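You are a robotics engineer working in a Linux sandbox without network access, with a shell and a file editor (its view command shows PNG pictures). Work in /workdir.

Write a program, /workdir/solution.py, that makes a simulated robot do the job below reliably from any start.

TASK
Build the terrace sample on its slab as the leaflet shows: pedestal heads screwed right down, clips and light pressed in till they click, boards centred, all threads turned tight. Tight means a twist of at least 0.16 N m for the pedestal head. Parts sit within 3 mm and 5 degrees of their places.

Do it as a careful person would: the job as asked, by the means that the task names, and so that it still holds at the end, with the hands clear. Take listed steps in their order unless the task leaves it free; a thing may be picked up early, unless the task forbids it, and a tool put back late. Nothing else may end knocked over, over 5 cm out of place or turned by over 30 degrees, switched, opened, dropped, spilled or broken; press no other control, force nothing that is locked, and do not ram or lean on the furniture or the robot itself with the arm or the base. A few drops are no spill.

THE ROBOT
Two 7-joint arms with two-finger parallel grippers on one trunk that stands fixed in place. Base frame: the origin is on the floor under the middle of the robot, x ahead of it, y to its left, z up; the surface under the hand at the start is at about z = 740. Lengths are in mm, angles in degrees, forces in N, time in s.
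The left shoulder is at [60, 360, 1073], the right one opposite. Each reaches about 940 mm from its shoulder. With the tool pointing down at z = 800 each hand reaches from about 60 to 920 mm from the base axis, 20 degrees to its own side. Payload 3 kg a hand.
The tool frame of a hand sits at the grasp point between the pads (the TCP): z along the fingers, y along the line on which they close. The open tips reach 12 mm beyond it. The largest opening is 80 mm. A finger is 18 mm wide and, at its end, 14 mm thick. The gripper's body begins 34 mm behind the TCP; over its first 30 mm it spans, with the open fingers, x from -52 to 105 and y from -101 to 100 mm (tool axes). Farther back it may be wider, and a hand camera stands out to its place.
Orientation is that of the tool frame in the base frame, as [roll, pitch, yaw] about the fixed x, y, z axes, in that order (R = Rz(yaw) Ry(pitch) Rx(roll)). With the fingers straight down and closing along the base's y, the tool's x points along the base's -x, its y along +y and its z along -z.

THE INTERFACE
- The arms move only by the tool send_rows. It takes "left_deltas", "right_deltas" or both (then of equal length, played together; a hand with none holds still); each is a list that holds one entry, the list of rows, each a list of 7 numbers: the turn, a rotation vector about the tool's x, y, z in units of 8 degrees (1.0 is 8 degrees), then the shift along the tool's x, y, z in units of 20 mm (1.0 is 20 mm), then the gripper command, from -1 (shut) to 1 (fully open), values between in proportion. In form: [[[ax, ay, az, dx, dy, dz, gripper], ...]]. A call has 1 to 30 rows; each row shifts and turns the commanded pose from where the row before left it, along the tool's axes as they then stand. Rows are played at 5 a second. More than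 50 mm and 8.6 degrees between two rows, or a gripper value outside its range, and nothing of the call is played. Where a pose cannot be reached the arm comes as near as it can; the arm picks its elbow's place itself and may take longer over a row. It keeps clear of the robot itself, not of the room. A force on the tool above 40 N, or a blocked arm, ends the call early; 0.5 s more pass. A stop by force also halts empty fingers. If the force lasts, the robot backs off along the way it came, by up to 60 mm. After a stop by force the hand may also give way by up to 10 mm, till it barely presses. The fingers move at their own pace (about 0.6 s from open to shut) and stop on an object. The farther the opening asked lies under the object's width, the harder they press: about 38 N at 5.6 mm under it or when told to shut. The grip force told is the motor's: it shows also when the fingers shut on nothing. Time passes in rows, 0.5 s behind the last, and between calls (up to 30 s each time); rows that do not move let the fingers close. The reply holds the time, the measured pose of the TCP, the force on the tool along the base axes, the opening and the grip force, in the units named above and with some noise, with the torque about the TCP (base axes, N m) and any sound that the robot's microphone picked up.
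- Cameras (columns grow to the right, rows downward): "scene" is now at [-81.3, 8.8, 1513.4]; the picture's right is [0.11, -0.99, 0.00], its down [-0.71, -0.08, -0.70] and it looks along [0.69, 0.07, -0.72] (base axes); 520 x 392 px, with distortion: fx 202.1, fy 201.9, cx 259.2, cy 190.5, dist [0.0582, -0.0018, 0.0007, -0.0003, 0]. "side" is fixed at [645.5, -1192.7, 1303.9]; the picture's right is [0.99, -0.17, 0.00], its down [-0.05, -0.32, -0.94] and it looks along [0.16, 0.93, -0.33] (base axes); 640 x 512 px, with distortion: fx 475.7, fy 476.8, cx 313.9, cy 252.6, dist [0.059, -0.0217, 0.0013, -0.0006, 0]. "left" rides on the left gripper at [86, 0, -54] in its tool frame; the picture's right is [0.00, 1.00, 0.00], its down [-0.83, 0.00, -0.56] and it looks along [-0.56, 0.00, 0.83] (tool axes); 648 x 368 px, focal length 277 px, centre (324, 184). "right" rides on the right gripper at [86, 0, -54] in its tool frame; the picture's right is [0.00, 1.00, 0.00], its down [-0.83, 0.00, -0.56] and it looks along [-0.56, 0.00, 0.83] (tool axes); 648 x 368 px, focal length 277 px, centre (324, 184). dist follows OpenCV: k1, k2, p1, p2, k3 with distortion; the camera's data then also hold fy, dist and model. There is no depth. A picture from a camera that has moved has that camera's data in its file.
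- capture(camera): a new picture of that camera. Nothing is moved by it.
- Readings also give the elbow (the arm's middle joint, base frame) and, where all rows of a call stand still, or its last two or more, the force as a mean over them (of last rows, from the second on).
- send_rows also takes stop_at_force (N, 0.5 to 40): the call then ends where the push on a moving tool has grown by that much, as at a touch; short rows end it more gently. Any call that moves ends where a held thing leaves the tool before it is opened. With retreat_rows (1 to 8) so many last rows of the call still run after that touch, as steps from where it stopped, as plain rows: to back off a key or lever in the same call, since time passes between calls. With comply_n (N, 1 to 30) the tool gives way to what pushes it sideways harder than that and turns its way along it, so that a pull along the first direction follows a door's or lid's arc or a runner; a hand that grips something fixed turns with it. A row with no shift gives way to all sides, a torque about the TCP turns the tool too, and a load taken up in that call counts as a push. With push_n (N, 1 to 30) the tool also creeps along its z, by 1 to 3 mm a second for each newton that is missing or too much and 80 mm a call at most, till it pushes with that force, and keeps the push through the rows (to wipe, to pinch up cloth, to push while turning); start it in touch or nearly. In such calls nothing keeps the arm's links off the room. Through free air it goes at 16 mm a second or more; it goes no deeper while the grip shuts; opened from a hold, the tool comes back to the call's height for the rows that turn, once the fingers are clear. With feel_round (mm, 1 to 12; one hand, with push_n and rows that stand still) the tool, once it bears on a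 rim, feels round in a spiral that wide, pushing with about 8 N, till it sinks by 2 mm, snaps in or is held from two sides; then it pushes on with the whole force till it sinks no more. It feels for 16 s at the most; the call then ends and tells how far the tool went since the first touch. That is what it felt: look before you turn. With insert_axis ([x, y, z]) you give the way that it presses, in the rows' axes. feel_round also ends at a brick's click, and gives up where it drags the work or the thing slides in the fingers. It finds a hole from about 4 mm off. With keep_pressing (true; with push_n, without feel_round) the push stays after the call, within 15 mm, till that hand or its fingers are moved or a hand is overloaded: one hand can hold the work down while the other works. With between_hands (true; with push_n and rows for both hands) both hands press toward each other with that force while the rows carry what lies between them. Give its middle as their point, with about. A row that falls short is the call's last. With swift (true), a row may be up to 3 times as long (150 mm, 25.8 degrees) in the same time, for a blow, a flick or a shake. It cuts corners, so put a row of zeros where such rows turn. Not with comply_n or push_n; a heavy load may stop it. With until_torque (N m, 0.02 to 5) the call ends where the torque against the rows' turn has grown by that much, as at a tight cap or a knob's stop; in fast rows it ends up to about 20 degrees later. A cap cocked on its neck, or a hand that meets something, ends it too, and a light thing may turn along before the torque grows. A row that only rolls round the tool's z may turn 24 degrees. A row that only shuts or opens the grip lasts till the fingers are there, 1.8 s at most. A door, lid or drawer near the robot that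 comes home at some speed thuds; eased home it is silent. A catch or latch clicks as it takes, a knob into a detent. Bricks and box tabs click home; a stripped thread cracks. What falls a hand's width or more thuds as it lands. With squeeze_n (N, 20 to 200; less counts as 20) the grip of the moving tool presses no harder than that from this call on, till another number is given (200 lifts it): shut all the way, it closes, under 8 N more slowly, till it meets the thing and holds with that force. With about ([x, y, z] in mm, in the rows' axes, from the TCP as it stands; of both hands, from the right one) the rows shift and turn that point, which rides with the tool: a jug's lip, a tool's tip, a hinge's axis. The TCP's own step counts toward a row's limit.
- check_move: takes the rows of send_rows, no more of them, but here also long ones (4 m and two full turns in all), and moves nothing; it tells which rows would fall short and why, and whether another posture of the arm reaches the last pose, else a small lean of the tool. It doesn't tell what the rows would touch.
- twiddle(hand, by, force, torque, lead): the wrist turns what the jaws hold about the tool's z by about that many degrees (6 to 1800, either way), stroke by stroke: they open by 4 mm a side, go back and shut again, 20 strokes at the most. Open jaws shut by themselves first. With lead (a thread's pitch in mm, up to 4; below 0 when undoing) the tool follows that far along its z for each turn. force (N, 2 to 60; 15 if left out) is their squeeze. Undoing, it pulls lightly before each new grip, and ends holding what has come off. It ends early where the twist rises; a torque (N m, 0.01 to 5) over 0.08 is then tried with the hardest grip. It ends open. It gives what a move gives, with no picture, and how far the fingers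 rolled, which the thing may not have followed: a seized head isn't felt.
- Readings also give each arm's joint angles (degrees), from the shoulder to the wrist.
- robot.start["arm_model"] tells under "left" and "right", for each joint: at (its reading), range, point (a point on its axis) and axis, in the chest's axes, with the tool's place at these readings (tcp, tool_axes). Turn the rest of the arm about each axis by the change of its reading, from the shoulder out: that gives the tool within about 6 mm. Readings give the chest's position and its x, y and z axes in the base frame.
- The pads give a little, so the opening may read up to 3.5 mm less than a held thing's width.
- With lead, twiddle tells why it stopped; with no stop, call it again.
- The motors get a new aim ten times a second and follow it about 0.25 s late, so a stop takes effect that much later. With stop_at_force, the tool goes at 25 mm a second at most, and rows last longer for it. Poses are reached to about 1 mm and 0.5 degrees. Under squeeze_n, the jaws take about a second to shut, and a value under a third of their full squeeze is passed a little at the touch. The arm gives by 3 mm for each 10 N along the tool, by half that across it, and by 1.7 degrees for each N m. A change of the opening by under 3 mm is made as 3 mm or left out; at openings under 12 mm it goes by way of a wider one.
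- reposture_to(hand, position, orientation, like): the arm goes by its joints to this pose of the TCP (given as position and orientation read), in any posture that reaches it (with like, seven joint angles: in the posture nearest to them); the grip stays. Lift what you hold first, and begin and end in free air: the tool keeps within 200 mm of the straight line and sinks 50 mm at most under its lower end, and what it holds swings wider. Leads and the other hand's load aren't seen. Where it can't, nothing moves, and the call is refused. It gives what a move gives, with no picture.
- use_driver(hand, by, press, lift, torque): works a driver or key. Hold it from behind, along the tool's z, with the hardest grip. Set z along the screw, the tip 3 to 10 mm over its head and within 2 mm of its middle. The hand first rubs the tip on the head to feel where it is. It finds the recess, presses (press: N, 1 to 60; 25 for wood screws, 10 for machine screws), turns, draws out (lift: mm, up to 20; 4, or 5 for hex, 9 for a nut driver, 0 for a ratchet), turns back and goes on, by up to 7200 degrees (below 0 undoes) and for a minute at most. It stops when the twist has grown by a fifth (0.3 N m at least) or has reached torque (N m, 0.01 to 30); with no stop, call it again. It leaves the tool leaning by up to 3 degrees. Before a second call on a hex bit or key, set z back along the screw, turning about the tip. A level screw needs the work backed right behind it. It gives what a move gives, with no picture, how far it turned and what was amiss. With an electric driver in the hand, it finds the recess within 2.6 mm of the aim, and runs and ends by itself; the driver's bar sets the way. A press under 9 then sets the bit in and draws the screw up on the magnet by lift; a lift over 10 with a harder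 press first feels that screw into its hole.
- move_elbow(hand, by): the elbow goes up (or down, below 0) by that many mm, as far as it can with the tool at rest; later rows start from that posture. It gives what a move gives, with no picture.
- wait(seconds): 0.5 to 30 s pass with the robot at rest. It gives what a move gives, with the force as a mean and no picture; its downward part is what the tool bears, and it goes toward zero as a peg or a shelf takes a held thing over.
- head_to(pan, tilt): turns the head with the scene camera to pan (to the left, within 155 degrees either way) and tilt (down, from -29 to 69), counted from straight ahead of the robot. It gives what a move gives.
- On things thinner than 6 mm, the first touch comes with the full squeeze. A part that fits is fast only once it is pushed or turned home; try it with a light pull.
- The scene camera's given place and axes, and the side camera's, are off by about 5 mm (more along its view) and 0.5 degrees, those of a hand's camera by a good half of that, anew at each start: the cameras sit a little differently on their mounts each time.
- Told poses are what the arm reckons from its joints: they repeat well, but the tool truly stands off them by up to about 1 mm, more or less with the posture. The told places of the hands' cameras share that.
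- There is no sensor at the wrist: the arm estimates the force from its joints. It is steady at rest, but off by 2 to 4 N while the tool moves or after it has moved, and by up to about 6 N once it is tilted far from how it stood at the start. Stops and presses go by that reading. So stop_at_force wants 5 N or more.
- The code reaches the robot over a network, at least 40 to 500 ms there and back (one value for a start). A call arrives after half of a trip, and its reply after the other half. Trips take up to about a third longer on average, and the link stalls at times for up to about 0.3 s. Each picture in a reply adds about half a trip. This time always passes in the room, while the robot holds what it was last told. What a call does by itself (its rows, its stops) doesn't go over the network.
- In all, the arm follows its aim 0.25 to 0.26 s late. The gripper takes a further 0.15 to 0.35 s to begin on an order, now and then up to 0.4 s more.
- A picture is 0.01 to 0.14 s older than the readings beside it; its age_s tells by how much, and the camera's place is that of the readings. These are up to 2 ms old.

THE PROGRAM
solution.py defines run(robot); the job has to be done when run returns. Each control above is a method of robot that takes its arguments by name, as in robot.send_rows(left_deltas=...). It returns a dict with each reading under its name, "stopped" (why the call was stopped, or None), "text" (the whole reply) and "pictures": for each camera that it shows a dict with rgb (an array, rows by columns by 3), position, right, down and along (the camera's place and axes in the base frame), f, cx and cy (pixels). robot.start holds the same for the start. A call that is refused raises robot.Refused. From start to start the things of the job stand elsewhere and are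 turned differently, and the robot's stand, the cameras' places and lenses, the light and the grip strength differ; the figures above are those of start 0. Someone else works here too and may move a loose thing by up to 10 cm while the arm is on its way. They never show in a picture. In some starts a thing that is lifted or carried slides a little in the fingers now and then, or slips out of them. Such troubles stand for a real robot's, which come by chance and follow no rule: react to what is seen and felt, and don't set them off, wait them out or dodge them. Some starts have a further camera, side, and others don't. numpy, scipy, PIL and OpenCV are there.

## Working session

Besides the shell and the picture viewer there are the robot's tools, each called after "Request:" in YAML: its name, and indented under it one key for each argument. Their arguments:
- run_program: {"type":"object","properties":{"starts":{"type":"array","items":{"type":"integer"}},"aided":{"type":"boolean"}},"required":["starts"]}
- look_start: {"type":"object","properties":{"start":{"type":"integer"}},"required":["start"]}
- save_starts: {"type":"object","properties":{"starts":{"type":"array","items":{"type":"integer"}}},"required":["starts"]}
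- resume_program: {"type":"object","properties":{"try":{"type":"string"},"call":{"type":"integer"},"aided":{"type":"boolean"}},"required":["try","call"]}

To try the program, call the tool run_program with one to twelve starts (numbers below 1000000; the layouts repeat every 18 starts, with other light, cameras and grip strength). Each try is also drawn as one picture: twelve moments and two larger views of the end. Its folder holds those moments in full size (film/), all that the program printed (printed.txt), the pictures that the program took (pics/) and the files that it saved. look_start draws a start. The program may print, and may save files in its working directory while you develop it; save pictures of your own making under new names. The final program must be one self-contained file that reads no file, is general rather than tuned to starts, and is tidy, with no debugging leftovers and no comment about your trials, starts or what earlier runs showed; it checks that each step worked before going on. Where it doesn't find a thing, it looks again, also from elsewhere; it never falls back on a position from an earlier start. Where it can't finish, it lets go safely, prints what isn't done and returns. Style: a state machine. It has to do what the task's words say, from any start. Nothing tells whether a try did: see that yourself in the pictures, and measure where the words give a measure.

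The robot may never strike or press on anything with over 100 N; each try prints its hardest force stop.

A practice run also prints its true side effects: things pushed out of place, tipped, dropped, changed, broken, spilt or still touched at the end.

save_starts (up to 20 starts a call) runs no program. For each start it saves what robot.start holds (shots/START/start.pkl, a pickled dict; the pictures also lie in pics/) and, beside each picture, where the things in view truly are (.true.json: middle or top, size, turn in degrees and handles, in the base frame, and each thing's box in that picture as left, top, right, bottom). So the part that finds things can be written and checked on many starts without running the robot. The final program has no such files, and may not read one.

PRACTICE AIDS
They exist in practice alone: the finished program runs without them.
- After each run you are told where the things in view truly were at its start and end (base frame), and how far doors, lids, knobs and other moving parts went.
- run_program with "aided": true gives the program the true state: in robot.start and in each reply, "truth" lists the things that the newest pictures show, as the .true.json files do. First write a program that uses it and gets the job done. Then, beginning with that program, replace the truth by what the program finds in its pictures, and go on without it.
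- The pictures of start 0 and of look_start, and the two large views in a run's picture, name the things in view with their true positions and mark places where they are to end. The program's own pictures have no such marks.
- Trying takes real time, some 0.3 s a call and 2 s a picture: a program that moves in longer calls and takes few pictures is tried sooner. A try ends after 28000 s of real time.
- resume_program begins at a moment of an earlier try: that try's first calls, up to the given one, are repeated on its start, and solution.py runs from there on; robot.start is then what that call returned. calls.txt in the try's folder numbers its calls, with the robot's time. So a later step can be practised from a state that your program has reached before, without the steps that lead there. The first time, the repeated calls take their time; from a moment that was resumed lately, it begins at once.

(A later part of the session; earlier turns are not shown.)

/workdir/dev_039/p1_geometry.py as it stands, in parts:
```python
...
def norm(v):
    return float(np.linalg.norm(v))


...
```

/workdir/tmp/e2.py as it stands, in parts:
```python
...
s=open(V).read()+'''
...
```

```bash
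cd /workdir && for s in 210 211 213 214 215 216 217 225 228; do echo == $s; cut -c1-170 runs/039_start$s/printed.txt; done; cat dev/p2_parts.py
```

```text
== 210
SIGHT: the head isn't where it was
SIGHT: the fingers have no room at the joist
== 211
== 213
CARRY: the joist left the fingers
== 214
SIGHT: the head isn't where it was
LOWER: the pad doesn't go into its place
PRESS: the left arm was stopped: stopped in row 1 (left hand): the force on the tool passed its limit at 54 N (the readings are from after the stop); the commanded pose i
== 215
GRASP: the jaws didn't close on the pad
SIGHT: the pad isn't where it was
RELEASE: the left arm was stopped: stopped in row 1 (left hand): the force on the tool passed its limit at 40 N (the readings are from after the stop); the commanded pose
RELEASE: the left arm was stopped: stopped in row 1 (left hand): the force on the tool passed its limit at 40 N (the readings are from after the stop); the commanded pose
== 216
== 217
RELEASE: the right arm was stopped: stopped in row 1 (right hand): the force on the tool passed its limit at 40 N (the readings are from after the stop); the commanded po
== 225
LOWER: the right arm was stopped: stopped in row 13 (right hand): the force on the tool passed its limit at 40 N (the readings are from after the stop); the commanded pos
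== 228


# ---------------------------------------------------------------- shapes (own frame: z up from the underside, x lengthwise)

@dataclass(frozen=True, eq=False)
class Solid:
    """A convex piece, as points on its skin. Its outline is sought by its colour; with none it only hides things."""
    points: np.ndarray
    colour: str = None
    mark: bool = False      # its top face serves to spot the part

    @cached_property
    def top(self):
        return self.points[:, 2].max()


def lathe(colour, *profile, at=(0, 0), mark=False):
    """A round piece from (radius, height) pairs."""
    angles = np.linspace(0, 2 * np.pi, 40, endpoint=False)
    radius, top = profile[-1]
    rings = [np.column_stack([at[0] + r * np.cos(angles), at[1] + r * np.sin(angles), np.full(40, z)])
             for r, z in (*profile, (radius / 2, top))]
    return Solid(np.vstack(rings), colour, mark)


def block(colour, xs, ys, zs, mark=False):
    grids = [np.linspace(low, high, math.ceil(abs(high - low) / 6) + 1) for low, high in (xs, ys)]
    return Solid(np.stack(np.meshgrid(*grids, zs), -1).reshape(-1, 3), colour, mark)


@dataclass(frozen=True)
class Hold:
    """A way to hold a part: the fingertips' height over its underside, the tool's lean, and how little it is liked."""
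    height: float
    roll: float = 0.0
    pitch: float = 0.0
    cost: float = 0.0
    depth: float = 5.0      # how far the fingers reach past the part's upright axis

    @property
    def axes(self):
        return turn("x", self.roll) @ turn("y", self.pitch) @ DOWN

    def tool(self, opening):
        corners = [(x, y * (opening / 2 + FINGER), TIP) for x in (-9, 9) for y in (-1, 1)]
        lowest = (np.array(corners) @ self.axes.T)[:, 2].min()
        return pose((*((self.depth - TIP) * self.axes[:2, 2]), self.height - lowest), self.axes)


class CrossHold(Hold):
    """A hold for a round part that has fallen over. Its height is where the fingers cross the part's axis."""

    def tool(self, opening):
        return pose(self.height * UP + (self.depth - TIP) * self.axes[:, 2], self.axes)


def leaning(height, *pitches):
    return [Hold(height, 0, side * pitch, pitch) for pitch in pitches for side in ((1, -1) if pitch else (1,))]


def crosswise(height, depth, *pitches, rolls=(0,)):
    return [CrossHold(height, roll, side * pitch, pitch / 2 + abs(roll), depth)
            for pitch in pitches for roll in rolls for side in (1, -1)]


@dataclass(frozen=True, eq=False)
class Kind:
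    name: str
    solids: list
    period: float           # the turn that maps it onto itself; 0 if it is round
    width: float = 0.0      # between the jaws
    opening: float = 0.0    # of the jaws as they come down round it
    holds: list = ()
    entry: float = 0.0      # how far over its place it first meets what guides it
    rest: float = 0.0       # how far over its place it may come to rest by itself
    drop: float = 0.0       # from how high it may be let go where the fingers can't follow it down
    clicks: bool = False    # it has a stem that is pressed home
    proof: float = 0.5      # the share of its outline that a picture has to show for it to count as seen
    spare_holds: list = ()  # further holds, for when it has fallen over
    tilts: tuple = ()       # at which it can then be laid down to be taken anew

    @cached_property
    def skin(self):
        return np.vstack([solid.points for solid in self.solids])

    @cached_property
    def size(self):
        """Half its length, half its width, and its height."""
        return self.skin.max(0)

    @property
    def colour(self):
        return next(solid.colour for solid in self.solids if solid.mark)

    @property
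    def turns(self):
        return np.arange(0, 360, self.period or 15)


FINGER = 14.5       # a fingertip's thickness
TIP = 12.0          # how far the tips reach beyond the TCP
TABLE_Z = 740.0
TABLE_X = (500.0, 950.0)    # the part of the table that the hands can work on
SLAB_TOP, HOLDER_TOP = 15.0, 12.0
STUDS = [(88, 80), (88, -80), (-88, 80), (-88, -80)]
BOARD_SOLID = Solid(np.vstack([block(None, (-120, 120), (-width, width), zs).points
                               for width, zs in ((29, (0, 19.8)), (28, (20.8,)))]), "wood", mark=True)
BOARD_HOLDS = [Hold(8), Hold(13, cost=3), Hold(8, 0, 12, 15), Hold(8, 0, -12, 15)]

SLAB = Kind("slab", period=360, solids=[
    block(None, (-135, 135), (-135, 135), (0, SLAB_TOP)),
    block("green", (-128.5, -111.5), (-32.5, 32.5), (SLAB_TOP + 0.1,), mark=True),
    *(lathe("dark", (38, 15), (38, 19), at=at, mark=True) for at in STUDS),
    *(lathe("dark", (20.5, 19), (20.5, 37.5), at=at) for at in STUDS),
    *(lathe("yellow", (14, 38), (14, 51), (12, 53), at=at) for at in STUDS)])
HOLDER = Kind("holder", period=180, solids=[block("tan", (-101, 101), (-42.5, 42.5), (0, HOLDER_TOP), mark=True)])
HEAD = Kind("head", period=0, width=50, opening=62, holds=leaning(12, 0, 12, 24), entry=16, rest=12, proof=0.62, solids=[
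    lathe("dark", (20.5, 0), (20.5, 19.5)),
    lathe("dark", (25.8, 19.5), (25.8, 25.3), (24.8, 26.3), mark=True),
    lathe("dark", (4, 26.3), (4, 49), (1.5, 53))],
    spare_holds=crosswise(23, 5, 36, 48, 75, 105), tilts=(75,))
PAD = Kind("pad", period=0, width=39, opening=54, holds=leaning(2, 0, 10, 20), entry=27, rest=9, proof=0.75, solids=[
    lathe("red", (20.8, 0), (20.8, 8), mark=True)],
    spare_holds=crosswise(6, 5, 45))
JOIST = Kind("joist", period=180, width=36, opening=46, entry=19, rest=5, proof=0.62, solids=[
    block(None, (-102, 102), (-18, 18), (0, 24)),
    *(block("strip", (-101, 101), (11 * side, 16 * side), (24.1,), mark=True) for side in (-1, 1)),
    *(lathe("hole", (4.7, 24.1), at=(x, 0)) for x in (-88, -66, 0, 66, 88))],
    # Leaning across the joist gains reach and keeps the gripper's body off the leaflet behind it.
    holds=[Hold(10, cost=45)] + [Hold(height, side * roll, pitch, roll + abs(pitch))
                                 for roll, height in ((14, 2.2), (18, 1.2)) for side in (1, -1) for pitch in (0, 12, -12)])
CLIP = Kind("clip", period=0, width=17, opening=30, holds=leaning(2, 0, 12, 24), entry=8, rest=2, clicks=True, proof=0.8,
            solids=[lathe("blue", (2, -8), (4, -6), (4, -0.5)),
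                    lathe("blue", (8.9, 0), (8.9, 10), (7, 12), mark=True)],
            spare_holds=(crosswise(5.5, 1.5, 50) + crosswise(5, 5, 90) + crosswise(3, 1.5, 140)
                         + crosswise(3, 4, 70, 90, 110, rolls=(-60, -30, 30, 60, 90))),
            tilts=(90, 112))
BOARD = Kind("board", period=180, width=57.6, opening=63.5, holds=BOARD_HOLDS, entry=12, drop=9.5, solids=[BOARD_SOLID])
DRILLED = Kind("drilled board", period=180, width=57.6, opening=63.5, holds=BOARD_HOLDS, entry=12, drop=9.5, solids=[
    BOARD_SOLID, lathe("hole", (8.5, 20.9))])
BORE = Kind("bore", period=0, solids=DRILLED.solids[1:])
LIGHT = Kind("light", period=0, width=30.5, opening=45, holds=leaning(2, 0, 12, 24), entry=12, rest=2, clicks=True,
             solids=[lathe(None, (8, -12), (8, -0.5)),
                     lathe(None, (16.5, 0), (16.5, 8)),
                     lathe("steel", (16.5, 8), (14, 10.7)),
                     lathe("lens", (12.15, 10.8), mark=True)],
             spare_holds=crosswise(7, 5, 45) + crosswise(4, 5, 70) + crosswise(1, 1.5, 130), tilts=(55, 100))
TOUCH_POINT = Kind("touch point", period=0, solids=[], holds=leaning(2, 0, 15, 25, 35, 45))
BOARDS = (BOARD, DRILLED)
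LOOSE_KINDS = (HOLDER, HEAD, PAD, JOIST, BOARD, DRILLED, CLIP, LIGHT)
FINGER_BOXES = slice(8)     # the fingers among the gripper's boxes


def gripper_boxes(opening):
    """The gripper in its tool frame, as (x, y, z) ranges; the fingers come first."""
    inner = opening / 2
    fingers = [((-10, 10), sorted((side * (inner + near), side * (inner + far))), zs) for side in (-1, 1)
               for near, far, zs in ((0, FINGER, (-5, TIP)), (3, 17.5, (-9, -5)), (4, 21, (-14, -9)), (7, 27, (-34, -14)))]
    body = [((-24, 24), (-102, 102), (-64, -34)), ((-34, 34), (-102, 102), (-120, -64)),
            ((-52, -22), (-17, 17), (-80, -42)), ((22, 108), (-10, 10), (-120, -62)), ((76, 108), (-16, 16), (-76, -41))]
    return np.array(fingers + body, float)


class Part:
    """A thing in the room. Its pose is kept relative to what bears it (the slab, a hand), if anything does."""

    def __init__(self, kind, place):
        self.kind, self.bearer, self.local = kind, None, place
        self.misses = []        # the holds with which it couldn't be taken or placed

    @property
    def pose(self):
        return self.local if self.bearer is None else self.bearer.pose @ self.local

    @pose.setter
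    def pose(self, place):
        self.local = place if self.bearer is None else inverse(self.bearer.pose) @ place

    @property
    def at(self):
        return self.pose[:3, 3]

    def pass_to(self, bearer):
        place = self.pose
        self.bearer = bearer
        self.pose = place

    @property
    def skin(self):
        return apply(self.pose, self.kind.skin)

    @property
    def middle(self):
        return apply(self.pose, (0, 0, self.kind.size[2] / 2))

    @property
    def fallen(self):
        return tilt(self.pose) > 2.5

    def covers(self, points, margin=0.0):
        """Which of the points lie straight over or under the part, if it is upright."""
        x, y = abs(apply(inverse(self.pose), points)[..., :2]).T
        length, width = self.kind.size[:2] + margin
        return (x < length) & (y < width) if self.kind.period else np.hypot(x, y) < length


@dataclass(eq=False)
class Seat:
    """A place of the sample, given relative to the slab or to the part in another seat."""
    kind: Kind
    local: np.ndarray
    on: "Seat" = None
    part: Part = None


def leaflet_steps():
    """The sample's seats in the leaflet's order. The middle board comes last, as its neighbours hinder the fingers."""
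    heads = [Seat(HEAD, flat(x, y, 37.7)) for x, y in STUDS]
    pads = [Seat(PAD, shift(z=26.1), head) for head in heads]
    joists = [Seat(JOIST, flat(0, y, 71.7)) for y in (80, -80)]
    clips = [Seat(CLIP, shift(x, 0, 24), joist) for joist in joists for x in (66, 0, -66)]
    boards = [Seat(kind, flat(x, 0, 95.7, 90)) for kind, x in ((BOARD, 66), (BOARD, -66), (DRILLED, 0))]
    return heads + pads + joists + clips + boards + [Seat(LIGHT, shift(z=20.8), boards[-1])]
```

```bash
cd /workdir && sed -n 395,450p runs/039_start212/calls.txt | cut -c1-200; cat dev/build.py; cat dev/w_log.py; cat dev/ls.sh dev/l2.sh
```

```text
395 737.4 s send_rows
396 738.4 s send_rows
397 739.3 s send_rows
398 740.3 s send_rows
399 741.3 s send_rows
400 742.2 s send_rows
401 743.4 s send_rows
402 744.8 s send_rows
403 745.9 s send_rows
404 747.7 s send_rows
405 748.0 s capture
406 751.5 s send_rows
407 751.8 s capture
408 753.4 s send_rows
409 754.3 s send_rows
410 755.9 s send_rows
411 757.2 s send_rows
412 758.8 s send_rows
413 762.0 s send_rows
414 762.3 s capture
415 763.6 s send_rows
416 765.0 s send_rows
417 767.2 s send_rows
418 768.1 s send_rows
419 769.1 s send_rows
420 770.0 s send_rows
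421 771.2 s send_rows
422 772.7 s send_rows
423 773.9 s send_rows
424 775.4 s send_rows
425 775.7 s capture
426 778.8 s send_rows
427 779.1 s capture
428 780.7 s send_rows
429 781.7 s send_rows
430 783.2 s send_rows
431 784.6 s send_rows
432 786.2 s send_rows
433 789.0 s send_rows
434 789.2 s capture
435 790.8 s send_rows
436 792.1 s send_rows
437 794.4 s send_rows
438 795.4 s send_rows
439 796.4 s send_rows
440 797.3 s send_rows
441 798.5 s send_rows
442 800.3 s wait
443 802.3 s send_rows
444 804.1 s send_rows
445 804.3 s capture
446 808.3 s send_rows
447 808.6 s capture
448 812.5 s wait
449 814.5 s send_rows
450 817.5 s send_rows
import os, sys, glob, pickle, zlib, base64
# build.py final | dev [STOP expression] | resume RUN CALL STATE [STOP expression]
src = ''.join(open(f).read() for f in sorted(glob.glob('/workdir/dev/p[0-9]_*.py')))
mode = sys.argv[1]; out = '/workdir/solution.py'
if mode != 'final':
    resume = None; rest = sys.argv[2:]
    if mode == 'resume':
        saves = pickle.load(open(f'/workdir/runs/{rest[0]}/saves.pkl', 'rb')); key = int(rest[1]), rest[2]
        resume = base64.b64encode(zlib.compress(pickle.dumps((*key, saves[key])))).decode(); rest = rest[3:]
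    src += open('/workdir/dev/w_log.py').read() + f'\nDROPS = {os.environ.get("DROPS", "{}")}\nRESUME = {resume!r}\nSTOP = lambda job, state: {rest[0] if rest else False}\n'
    if mode == 'mock': out = '/workdir/tmp/mock_solution.py'
open(out, 'w').write(src); print(out, len(src.splitlines()), 'lines')


# ================= dev wrapper =================
import sys, io, pickle, time, traceback, base64, zlib, os
np.set_printoptions(precision=1, suppress=True, linewidth=220)
KINDS = {k.name: k for k in (SLAB, BORE, *LOOSE_KINDS)}
TRUE_NAME = {'slab': 'pedestal slab', 'head': 'pedestal head', 'pad': 'joist pad', 'joist': 'aluminium joist', 'clip': 'board clip',
             'board': 'reeded teak', 'drilled board': 'drilled teak', 'light': 'light', 'holder': 'holder'}
DEV = dict(calls=0, truth=[], shots=0, state=None, job=None, rec=[])


class Spy:
    def __init__(self, robot):
        self._r = robot; self.start = robot.start; self.Refused = robot.Refused

    def send_rows(self, **k):
        DEV['calls'] += 1
        job = DEV['job']; key = job.seats.index(job.seat) if job and job.seat else None
        if DEV['state'] == 'CARRY' and DROPS.get(key) and DROPS[key][0] > 1: DROPS[key][0] -= 1
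        elif DEV['state'] == 'CARRY' and DROPS.get(key):
            side = next(n for n in k if n.endswith('deltas')); rows = k[side][0]; n = max(2, min(len(rows), round(DROPS[key].pop(0) * len(rows))))
            rows = [row[:6] + [min(1, job.plan.part.kind.opening / 40 - 0.9) if i >= n - 3 else row[6]] for i, row in enumerate(rows[:n])]
            r = self._r.send_rows(**{side: [rows]}); DEV['calls'] += 1
            r = self._r.send_rows(**{side: [[[0, 0, 0, 0, 0, 0, -1]] * 4]}); r['stopped'] = 'practice drop'
            print('    ! practice drop at', r[side[:-6] + 'position']); return r
        r = self._r.send_rows(**k)
        extra = [l[:110] for l in r['text'].split('\n') if not l.startswith(('left_', 'right_', 'chest', 'head p', 'clock', 'left joints', 'right joints', 'stops so far'))]
        for side in ('left', 'right'):
            if side + '_deltas' in k:
                LOG2.write(f"  {DEV['calls']} {DEV['state']} t{r['clock']} {side[0]} n{len(k[side+'_deltas'][0])} {r[side+'_position']} {r[side+'_orientation']} F{r[side+'_force']} Tz{r[side+'_wrist_torque'][2]} w{r[side+'_width']} J{[round(a) for a in r[side+'_joint angles']]} {extra or ''}\n")
        if extra and not all('asked' in e or 'snap' in e for e in extra): print('    !', DEV['calls'], extra)
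        return r

    def wait(self, **k):
        DEV['calls'] += 1
        return self._r.wait(**k)

    def _other(self, name, k):
        DEV['calls'] += 1
        try: r = getattr(self._r, name)(**k)
        except self.Refused as e: print('    !', name, 'refused', str(e)[:150]); raise
        h = k['hand']; print('    ~', DEV['calls'], name, r[h + '_position'], [round(a) for a in r[h + '_joint angles']], r['stopped'] or '')
        return r

    def move_elbow(self, **k): return self._other('move_elbow', k)

    def reposture_to(self, **k): return self._other('reposture_to', k)

    def capture(self, camera):
        DEV['calls'] += 1
        r = self._r.capture(camera=camera)
        DEV['truth'] = r.get('truth', [])
        job = DEV['job']; pic = dict(r['pictures'][camera]); pic['rgb'] = cv2.imencode('.png', pic['rgb'])[1].tobytes()
        arm = job.arms[camera == 'right']
        DEV['rec'].append(dict(call=DEV['calls'], state=DEV['state'], side=camera, pic=pic, truth=DEV['truth'], mount=arm.mount, width=arm.width, tool=arm.pose,
                               seat=job.seats.index(job.seat) if job.seat else None, table=job.world.table,
                               part=job.world.parts.index(job.plan.part) if job.plan and job.plan.part in job.world.parts else None,
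                               parts=[(p.kind.name, p.pose, 'arm' if isinstance(p.bearer, Arm) else 'slab' if p.bearer else None) for p in job.world.parts]))
        return r


def versus(part):
    c = [t for t in DEV['truth'] if TRUE_NAME[part.kind.name] in t['name'] and ('holder' in t['name']) == (part.kind is HOLDER)]
    if not c: return f'{part.kind.name} {part.at} (no truth)'
    s = part.skin; mid = (s.max(0) + s.min(0)) / 2
    t = min(c, key=lambda t: norm(t['centre'] - mid))
    yaw = f" dyaw {wrap(heading(part.pose[:, 0]) - t['yaw'], 90):.1f}" if part.kind.period else ''
    return f"{part.kind.name} {part.at} err {mid - t['centre']}{yaw} tilt {tilt(part.pose):.1f}/{t['tilt']}"


class Saver(pickle.Pickler):
    def persistent_id(self, o):
        if isinstance(o, Kind): return ('kind', o.name)
        if isinstance(o, Link): return ('link', '')
        if isinstance(o, Shot): return ('none', '')
        if isinstance(o, State): return ('state', o.name)
        if isinstance(o, type) and o.__name__ in ('Arm', 'World', 'Part', 'Seat', 'Plan', 'Hold', 'CrossHold'): return ('class', o.__name__)


def save_job(job):
    f = io.BytesIO(); Saver(f).dump({k: v for k, v in job.__dict__.items()}); return f.getvalue()


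def load_job(job, data):
    class Loader(pickle.Unpickler):
        def persistent_load(self, pid):
            return {'kind': lambda n: KINDS[n], 'link': lambda n: job.link, 'none': lambda n: None, 'state': lambda n: State[n], 'class': lambda n: globals()[n]}[pid[0]](pid[1])
    job.__dict__.update(Loader(io.BytesIO(data)).load())


_fit = fit
def fit(shots, part, others, slack, *a, **k):
    r = _fit(shots, part, others, slack, *a, **k)
    d = inverse(part.pose) @ r.pose
    LOG2.write(f"      fit {part.kind.name} at {part.at} moved {d[:3, 3]} {rotation_vector(d[:3, :3])} {r.count}/{r.expected}={r.share:.2f} L{r.lengthwise:.2f}\n")
    return r


def run(robot):
    global LOG2
    out = sys.stdout; sys.stdout = open('log.txt', 'w', buffering=1); LOG2 = open('log2.txt', 'w', buffering=1)
    saves = {}
    try:
        state = State.FIND_SLAB
        if RESUME:
            DEV['calls'], name, data = pickle.loads(zlib.decompress(base64.b64decode(RESUME)))
            job = Job.__new__(Job); job.lost = None; job.visits = Counter(); job.link = Link(Spy(robot)); load_job(job, data); job.world.slab_home = job.__dict__.get('slab_home', getattr(job.world, 'slab_home', None)); state = State[name]
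        else:
            job = Job(Spy(robot))
        DEV['job'] = job
        while state is not State.DONE:
            DEV['state'] = state.name; c0 = time.process_time()
            saves[DEV['calls'], state.name] = save_job(job)
            if STOP(job, state): break
            LOG2.write(f'{state.name}\n'); n = DEV['calls']; shots = len(DEV['rec'])
            new = job.step(state)
            line = f"[{n}] t{job.link.reading['clock']:.0f} {state.name}>{new.name} cpu{time.process_time() - c0:.1f}"
            p = job.plan
            if state is State.CHOOSE and p: line += f" seat{job.seats.index(job.seat)} {p.arm.side} {p.part.kind.name} {p.part.at} {p.hold} turn {p.turn} cost {p.cost:.0f} {f'RELAY {p.resting_place[:3, 3]} {tilt(p.resting_place):.0f}' if p.resting_place is not None else ''}"
            elif len(DEV['rec']) > shots:
                if state is State.FIND_FALLEN and job.lost: line += ' ' + versus(job.lost)
                elif p and state not in (State.SEARCH, State.DRAG): line += ' ' + versus(p.part)
                if p and p.arm.load: line += f' inhand {p.part.local[:3, 3]} {rotation_vector((p.part.local @ pose(axes=DOWN))[:3, :3])}'
                if job.world.slab and state is not State.SIGHT: line += ' | ' + versus(job.world.slab)
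            if state in (State.LOWER, State.PRESS) and p and p.arm.load: line += f" off {p.part.at - job.goal[:3, 3]} F{p.arm.read('force')}"
            if state is State.GRASP: line += f' w{p.arm.width}'
            if state is State.CALIBRATE: line += ''.join(f' {a.side} {a.mount[:3, 3]} {np.round(rotation_vector(a.mount[:3, :3]) * 10)}' for a in job.arms)
            if state in (State.SURVEY, State.SEARCH): line += ' ' + ' '.join(f'{q.kind.name}{np.int32(q.at)}' for q in job.world.parts if q.bearer is None)
            if state not in (State.RELEASE,): print(line)
            state = new
    except Exception:
        traceback.print_exc(file=sys.stdout)
    finally:
        sys.stdout.close(); sys.stdout = out; LOG2.close()
        pickle.dump(DEV['rec'], open('shots.pkl', 'wb')); pickle.dump(saves, open('saves.pkl', 'wb'))
        lines = open('log.txt').read().splitlines()
        print(len(lines), 'log lines; last:', lines[-1][:150]); print('\n'.join(l[:120] for l in lines if l[:1].isupper())[:600])
#!/bin/bash
# ls.sh RUN: the whole log, short
sed -E 's/ cpu[0-9.]+//; s/\| slab.*//; s/(Cross)?Hold\(height=([0-9.-]{1,4})[0-9]*, roll=([0-9.-]+), pitch=([0-9.-]+)[^)]*\)/H\2,\3,\4/; s/  +/ /g; s/stopped in row/row/; s/the commanded pose.*//; s/ t[0-9]+ / /; s/\[ /[/g' /workdir/runs/$1/log.txt | grep -vE ">RECOVER *$|^\[[0-9]+\] (RECOVER>|GRASP>CARRY|SCREW>CHECK|LOWER>RELEASE|CARRY>LOWER|PRESS>REL)" | cut -c1-150
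#!/bin/bash
# l2.sh RUN from to [fits]
awk -v a=$2 -v b=$3 -v f=${4:-0} '/^  [0-9]/{p=($1>=a&&$1<=b)} p&&(f||!/ fit /)&&!/^[A-Z]/{print}' /workdir/runs/$1/log2.txt | sed -E 's/  +/ /g; s/stopped in row/row/; s/\([a-z]+ hand\): the force on the tool changed.*/TOUCH/; s/; the commanded pose.*//' | cut -c1-170
```

```bash
cd /workdir && ls runs/*/log2.txt | wc -l; cat > tmp/press_stats.py <<'E'
import glob,re,numpy as np
rows=[]
for f in sorted(glob.glob('runs/0[23]*/log2.txt')):
    seq=[];st=None
    for l in open(f):
        m=re.match(r'  (\d+) (\w+) t\S+ (\w) n(\d+) \[(.*?)\] \[(.*?)\] F\[(.*?)\] \S+ w(\S+) J\[.*?\] ?(.*)',l)
        if not m: continue
        n,state,side,rowsn,p,o,F,w,ex=m.groups()
        F=np.array(eval(F));p=np.array(eval(p))
        if state=='LOWER': seq=[(state,F,p,ex)] if not seq or seq[-1][0]!='LOWER' else seq+[(state,F,p,ex)]
        elif state in('PRESS','RELEASE') and seq: seq.append((state,F,p,ex))
        else:
            if any(s[0]=='PRESS' for s in seq): rows.append((f,seq))
            seq=[]
print(len(rows))
mx=[]
for f,seq in rows:
    pr=[s for s in seq if s[0]=='PRESS']
    m=max(np.linalg.norm(s[1]) for s in pr); mx.append(m)
    if m>33 or any('limit' in s[3] for s in seq):
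        print(f.split('/')[1],' '.join(f"{s[0][0]}{np.int32(np.round(s[1])).tolist()}z{s[2][2]:.1f}{'*' if 'snap' in s[3] or 'click' in s[3] else ''}{'LIM' if 'limit' in s[3] else ''}".replace(' ','') for s in seq[1:]))
print(np.percentile(mx,[5,25,50,75,90,95,99]))
E
python3 tmp/press_stats.py | cut -c1-330 | tail -40
```

```text
64
46
038_start209 L[-1,0,0]z890.5 L[-1,0,2]z870.8 P[-2,-1,6]z870.7 P[-1,0,9]z870.6 P[-1,0,12]z870.6 P[0,0,16]z870.5 P[-1,-1,19]z870.3 P[-2,0,23]z869.5 P[-1,0,26]z869.5 P[-1,0,30]z869.4 P[-2,0,33]z869.4 P[-1,0,36]z869.4 P[0,0,2]z869.8 R[-1,0,2]z869.4 R[-1,0,0]z903.8
[14.04730773 15.57445071 18.02710967 20.08284648 21.43628317 23.19358579
 30.48854651]
```

```bash
cd /workdir && sed -i 's/ J\\\[.\*?\\\] ?(.\*)/ ?(.*)/; s#runs/0\[23\]\*#runs/0*#' tmp/press_stats.py && python3 tmp/press_stats.py | cut -c1-330 | tail -40; grep -n "PRESS\|PUSH" runs/038_start209/log2.txt | tail -30 | cut -c1-220; tail -12 runs/038_start209/log.txt | cut -c1-200
```

```text
273
013_start14 L[-2,1,-2]z889.3 L[-3,0,-1]z869.7 P[-2,0,4]z869.6 P[-2,1,7]z869.5 P[-3,0,10]z869.5 P[-2,0,15]z869.4 P[-3,-1,18]z869.2 P[-1,1,20]z868.3 P[-3,0,24]z868.3 P[-4,-1,29]z868.3 P[-1,1,31]z868.3 P[-3,0,36]z868.3 P[-1,-1,2]z868.6 R[-2,0,2]z868.5 R[0,0,-3]z902.6
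021_start9 L[2,-1,-1]z865.6 L[2,0,0]z850.7 P[2,0,4]z850.7 P[2,0,7]z850.7 P[0,0,14]z850.7 P[-2,-1,17]z850.7 P[1,1,22]z850.4 P[0,-1,25]z850.0 P[-2,-2,27]z849.0 P[-2,0,30]z848.8 P[1,1,2]z847.6LIM
021_start9 L[1,0,-2]z864.9 L[2,0,4]z847.4 P[1,0,9]z847.4 P[0,0,12]z847.4 P[-2,-1,18]z847.3 P[-1,-2,21]z847.3 P[0,-1,26]z847.3 P[-2,-2,30]z847.2 P[-1,0,33]z847.2 P[1,1,1]z847.5 R[-1,-1,3]z847.3 R[1,0,-2]z880.9
022_start114 L[0,0,-2]z887.6 L[-1,0,0]z869.7 P[0,0,2]z869.6 P[0,1,6]z869.5 P[-1,0,10]z869.4 P[-1,0,14]z869.3 P[-2,-1,17]z869.2 P[0,1,20]z868.5 P[-1,0,23]z868.4 P[-3,-1,28]z868.3 P[-1,-1,31]z868.3 P[-3,-2,36]z868.3 P[-2,1,2]z868.7 R[-2,0,2]z868.4 R[-1,0,-1]z902.7
026_start120 L[0,1,-2]z865.4 L[-1,0,-2]z850.2 P[0,-1,4]z850.1 P[-1,0,7]z850.0 P[-2,1,11]z850.0 P[-2,0,14]z849.0 P[-1,0,14]z847.8 P[-3,2,18]z846.7* P[-2,0,0]z846.9 R[-1,1,-1]z846.8LIM
026_start121 L[1,-2,-1]z864.1 L[0,-3,3]z849.0 P[1,-2,5]z848.9 P[0,-2,8]z848.8 P[-1,-3,12]z848.8 P[-1,-4,15]z847.7 P[-1,-4,18]z847.7 P[1,-2,21]z847.5 P[-1,-3,25]z847.5 P[1,-4,29]z847.5 P[-1,-4,32]z847.5 P[-2,-4,37]z847.4 P[0,-3,3]z847.8 R[0,-4,0]z847.9* R[1,-1,0]z882.0
026_start122 L[-1,-1,2]z890.8 L[-1,-1,3]z871.2 P[-2,-1,6]z871.1 P[-1,-2,11]z871.0 P[-1,-1,13]z871.0 P[-3,-2,18]z870.7 P[-1,-2,19]z869.3 P[-2,-3,21]z868.8 P[1,-1,25]z868.7 P[0,-2,28]z868.7 P[-2,-3,33]z868.6 P[-3,-4,36]z868.5 P[-3,-1,4]z869.0 R[0,-2,3]z868.6 R[0,0,0]z903.1
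026_start124 L[-2,1,0]z890.5 L[-4,-2,6]z871.1 P[-4,-2,10]z871.0 P[-2,-2,12]z871.0 P[-4,-3,17]z870.9 P[-3,0,20]z870.3 P[-4,-2,21]z869.0 P[-4,-3,24]z868.4 P[-2,-1,27]z868.4 P[-4,-2,32]z868.4 P[-1,0,34]z868.4 P[-4,-2,4]z868.8 R[-2,-1,2]z868.5 R[-2,-1,1]z903.3
038_start209 L[-1,0,0]z890.5 L[-1,0,2]z870.8 P[-2,-1,6]z870.7 P[-1,0,9]z870.6 P[-1,0,12]z870.6 P[0,0,16]z870.5 P[-1,-1,19]z870.3 P[-2,0,23]z869.5 P[-1,0,26]z869.5 P[-1,0,30]z869.4 P[-2,0,33]z869.4 P[-1,0,36]z869.4 P[0,0,2]z869.8 R[-1,0,2]z869.4 R[-1,0,0]z903.8
[13.23908884 15.78892017 17.90698188 20.57036704 22.77284844 24.32109101
 36.17586665]
1055:PRESS
1056:  438 PRESS t748.6 r n1 [621.5, -24.5, 850.3] [-179.4, 0.2, -123.7] F[0.7, -1.7, 9.0] Tz0.22 w16.6 J[47, 36, -17, 103, 14, 43, -34] 
1057:  439 PRESS t749.4 r n1 [621.7, -24.4, 850.2] [-179.4, 0.2, -123.7] F[-0.1, -1.6, 12.8] Tz0.22 w16.6 J[47, 36, -17, 103, 14, 42, -34] 
1058:  440 PRESS t750.2 r n1 [621.8, -24.4, 850.0] [-179.4, 0.3, -123.7] F[-0.9, -0.6, 16.2] Tz0.22 w16.6 J[47, 36, -17, 103, 14, 42, -34] 
1059:  441 PRESS t751.0 r n1 [621.2, -24.3, 848.7] [-179.3, 0.4, -123.6] F[-0.8, -0.7, 19.6] Tz0.19 w16.8 J[47, 36, -17, 104, 14, 42, -34] ['heard: snap']
1060:  442 PRESS t752.0 r n2 [621.3, -24.3, 848.9] [-179.5, 0.4, -123.6] F[-0.5, 1.0, 1.1] Tz0.16 w16.6 J[47, 36, -17, 104, 14, 42, -34] 
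1257:PRESS
1258:  551 PRESS t931.4 r n1 [691.8, 51.0, 870.7] [-179.7, 0.6, -123.1] F[-2.0, -1.0, 6.1] Tz0.14 w30.4 J[48, 52, -22, 72, 20, 59, -33] 
1259:  552 PRESS t932.2 r n1 [691.6, 50.7, 870.6] [-179.6, 0.7, -123.0] F[-0.7, 0.2, 8.8] Tz0.1 w30.4 J[48, 52, -22, 72, 20, 58, -33] 
1260:  553 PRESS t933.0 r n1 [691.6, 50.6, 870.6] [-179.6, 0.8, -123.0] F[-0.9, 0.1, 11.9] Tz0.1 w30.4 J[48, 52, -22, 72, 20, 58, -33] 
1261:  554 PRESS t933.8 r n1 [691.6, 50.7, 870.5] [-179.5, 1.1, -123.1] F[-0.2, -0.5, 16.2] Tz0.1 w30.4 J[48, 52, -22, 73, 20, 58, -33] 
1262:  555 PRESS t934.5 r n1 [691.6, 51.0, 870.3] [-179.5, 1.2, -123.1] F[-1.2, -0.8, 19.1] Tz0.11 w30.4 J[48, 52, -22, 73, 20, 58, -33] 
1263:  556 PRESS t935.4 r n1 [691.7, 51.2, 869.5] [-179.5, 1.3, -123.0] F[-1.9, -0.2, 22.8] Tz0.13 w30.4 J[48, 52, -22, 73, 20, 57, -34] 
1264:  557 PRESS t936.2 r n1 [691.7, 51.2, 869.5] [-179.5, 1.4, -123.1] F[-0.7, -0.5, 25.6] Tz0.13 w30.4 J[48, 52, -21, 73, 20, 57, -34] 
1265:  558 PRESS t937.0 r n1 [691.7, 51.1, 869.4] [-179.6, 1.5, -123.1] F[-1.4, 0.2, 30.1] Tz0.11 w30.4 J[48, 52, -21, 73, 20, 57, -34] 
1266:  559 PRESS t937.8 r n1 [691.8, 51.1, 869.4] [-179.8, 1.5, -123.1] F[-2.4, -0.5, 33.4] Tz0.13 w30.4 J[48, 52, -21, 73, 20, 57, -34] 
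1267:  560 PRESS t938.6 r n1 [691.8, 51.1, 869.4] [-179.8, 1.6, -123.1] F[-0.7, -0.5, 36.1] Tz0.14 w30.4 J[48, 52, -21, 73, 20, 57, -34] 
1268:  561 PRESS t939.8 r n3 [691.2, 49.9, 869.8] [-179.8, 1.6, -123.1] F[-0.4, 0.5, 2.1] Tz0.02 w30.4 J[48, 51, -21, 74, 20, 57, -34] 
1276:PUSH
1277:  566 PUSH t945.8 r n4 [692.8, 50.7, 915.5] [-179.9, 0.1, -120.2] F[-0.3, -0.6, 0.9] Tz-0.06 w0.0 J[48, 49, -22, 70, 18, 64, -35] 
1278:  567 PUSH t946.8 r n2 [693.0, 49.9, 895.3] [-179.9, 0.1, -120.2] F[-0.2, -0.4, -0.6] Tz-0.05 w0.0 J[47, 51, -21, 71, 18, 62, -35] 
1279:  568 PUSH t948.8 r n8 [693.2, 52.3, 881.4] [-179.9, 0.1, -120.2] F[-0.2, 0.1, 0.8] Tz0.09 w0.0 J[47, 52, -21, 70, 19, 61, -35] ['stopped in row 7 (right hand): the force on the tool changed by as much as was asked;
1280:  569 PUSH t949.5 r n1 [693.3, 52.0, 881.3] [-179.9, 0.3, -120.2] F[-0.7, 0.8, 5.3] Tz0.08 w0.0 J[47, 52, -21, 71, 19, 60, -35] 
1281:  570 PUSH t950.3 r n1 [693.1, 52.0, 881.2] [-179.8, 0.4, -120.2] F[0.7, 0.9, 7.9] Tz0.08 w0.0 J[47, 52, -21, 71, 19, 60, -35] 
1282:  571 PUSH t951.1 r n1 [693.2, 52.0, 881.2] [-179.8, 0.4, -120.2] F[-0.5, 0.0, 13.2] Tz0.09 w0.0 J[47, 52, -21, 71, 19, 60, -35] 
1283:  572 PUSH t951.9 r n1 [693.4, 52.2, 881.1] [-179.7, 0.5, -120.2] F[-1.0, -0.5, 15.6] Tz0.08 w0.0 J[47, 52, -21, 71, 18, 60, -35] 
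1284:  573 PUSH t952.7 r n1 [693.4, 52.4, 881.1] [-179.6, 0.6, -120.2] F[0.0, -0.7, 18.4] Tz0.08 w0.0 J[47, 52, -21, 71, 18, 60, -35] 
1285:  574 PUSH t953.5 r n1 [693.2, 52.5, 880.1] [-179.7, 0.6, -120.2] F[-1.1, -0.5, 21.9] Tz0.11 w0.0 J[47, 52, -20, 71, 19, 60, -35] ['heard: snap']
1286:  575 PUSH t954.5 r n2 [692.3, 51.6, 880.3] [-179.9, 0.4, -120.2] F[-0.4, 0.3, 1.0] Tz0.11 w0.0 J[47, 52, -20, 71, 18, 60, -35] 
1287:  576 PUSH t955.5 r n2 [692.6, 51.1, 914.4] [-179.8, 0.4, -120.2] F[-0.5, -0.3, -0.8] Tz-0.17 w0.0 J[47, 49, -21, 71, 17, 63, -35] 
[535] t909 SIGHT>GRASP cpu0.2 light [ 582.1 -286.8  751.5] (no truth)
[538] t916 GRASP>CARRY cpu0.0 w30.4
[543] t925 CARRY>LOWER cpu4.1 light [607.9  -2.9 970.4] (no truth) inhand [-1.5 -0.5 14.7] [-0.2  0.7  0.1] | slab [691.9  51.7 739.5] err [ 0.9 -0.3 -0. ] dyaw 0.5 tilt 0.0/0
[547] t931 LOWER>PRESS cpu0.0 off [ 0.4 -0.1  0.6] F[-0.7 -0.1  1.7]
[550] t940 PRESS>RELEASE cpu0.1 off [-0.1 -0.9 -0.4] F[-0.4  0.5  2.1]
[563] t944 CHECK>PUSH cpu0.2 light [692.7  50.2 855.8] (no truth) | slab [692.5  51.2 739.5] err [ 1.5 -0.8 -0. ] dyaw 0.4 tilt 0.0/0
[565] t956 PUSH>CHECK cpu0.1
[576] t960 CHECK>CHOOSE cpu0.6 light [693.2  52.1 855.8] (no truth) | slab [692.2  51.6 739.7] err [ 1.2 -0.4  0.2] dyaw 0.7 tilt 0.0/0
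[580] t960 CHOOSE>RETURN_SLAB cpu0.0
[580] t977 RETURN_SLAB>CENTRE cpu0.2 | slab [728.1  49.7 739.4] err [ 0.1 -0.3 -0.1] dyaw -0.3 tilt 0.0/0
[587] t1004 CENTRE>PARK cpu0.7 | slab [728.   49.9 739.4] err [-0.  -0.1 -0.1] dyaw -0.3 tilt 0.0/0
[603] t1007 PARK>DONE cpu0.0
```

```bash
cd /workdir && for s in 214 215 217 225; do echo == $s $(wc -l < runs/039_start$s/calls.txt); grep -n wait runs/039_start$s/calls.txt | head; done; ls runs/039_start215/pics | head -5; ls runs/039_start215/pics | wc -l; grep -h "limit" runs/0*/log2.txt | awk '{print $2}' | sort | uniq -c; grep -B3 -A3 "RELEASE.*limit" runs/0*/log2.txt | sed -E 's/J\[[^]]*\]//; s/stopped in row.*limit/LIM/' | cut -c1-190 | head -70
```

```text
== 214 588
118:118 236.3 s wait
216:216 420.8 s wait
348:348 639.1 s wait
== 215 579
256:256 505.7 s wait
277:277 542.7 s wait
352:352 670.2 s wait
377:377 703.7 s wait
== 217 580
385:385 783.0 s wait
== 225 562
213:213 403.3 s wait
000_left.json
000_left.png
000_right.json
000_right.png
000_scene.json
172
      1 DRAG
      2 GIVE_UP
      8 GRASP
     12 LOWER
      1 PRESS
      3 RELEASE
      3 RETURN_SLAB
runs/014_start9/log2.txt-  339 LOWER t622.0 l n3 [772.3, 131.5, 862.6] [-179.9, -0.3, 141.3] F[1.4, -0.4, 0.3] Tz0.01 w18.6 
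runs/014_start9/log2.txt-  340 LOWER t623.8 l n6 [771.1, 132.0, 848.0] [-179.9, -0.3, 141.3] F[-1.0, 0.5, 1.9] Tz0.07 w18.6 
runs/014_start9/log2.txt-RELEASE
runs/014_start9/log2.txt:  341 RELEASE t625.0 l n1 [770.9, 132.0, 847.8] [-179.9, -0.3, 141.3] F[0.2, -0.7, -1.4] Tz0.04 w29.8 ['LIM at 40 N (the readings are from after the ']
runs/014_start9/log2.txt-RECOVER
runs/014_start9/log2.txt-  343 RECOVER t627.9 l n4 [771.6, 131.5, 897.3] [-179.9, -0.4, 141.3] F[0.7, -0.1, -1.3] Tz-0.07 w29.8 
runs/014_start9/log2.txt-CHECK
--
runs/026_start120/log2.txt-  372 PRESS t697.1 l n1 [739.7, 157.2, 846.7] [179.9, 0.8, 148.8] F[-3.4, 1.5, 17.7] Tz-0.03 w16.7 ['heard: snap']
runs/026_start120/log2.txt-  373 PRESS t698.1 l n2 [739.8, 157.2, 846.9] [179.9, 0.5, 148.8] F[-1.8, -0.3, 0.1] Tz-0.02 w16.7 
runs/026_start120/log2.txt-RELEASE
runs/026_start120/log2.txt:  374 RELEASE t699.4 l n1 [739.6, 157.0, 846.8] [-180.0, 0.5, 148.8] F[-1.4, 0.9, -1.1] Tz-0.02 w29.8 ['LIM at 40 N (the readings are from after the ']
runs/026_start120/log2.txt-RECOVER
runs/026_start120/log2.txt-  376 RECOVER t702.4 l n4 [739.4, 156.9, 896.9] [179.9, 0.6, 148.8] F[0.2, -0.5, -2.6] Tz-0.15 w29.4 
runs/026_start120/log2.txt-CHECK
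--
runs/038_start209/log2.txt-  208 LOWER t403.2 r n3 [692.5, 49.8, 805.0] [-179.6, -0.4, -94.1] F[0.1, -0.6, 0.6] Tz0.14 w38.5  
runs/038_start209/log2.txt-  209 LOWER t406.4 r n13 [691.6, 51.3, 769.1] [-179.6, -0.4, -94.1] F[-0.6, -0.2, 4.6] Tz0.16 w38.5  
runs/038_start209/log2.txt-RELEASE
runs/038_start209/log2.txt:  210 RELEASE t407.6 r n1 [691.0, 50.8, 768.1] [-179.9, -0.4, -94.0] F[0.0, -0.6, 1.0] Tz0.04 w53.5  ['LIM at 40 N (the readings are from after the']
runs/038_start209/log2.txt-RECOVER
runs/038_start209/log2.txt-  212 RECOVER t410.6 r n4 [691.6, 50.3, 817.6] [-179.9, -0.4, -94.0] F[0.0, -1.7, 1.4] Tz-0.16 w53.5  
runs/038_start209/log2.txt-CHOOSE
```

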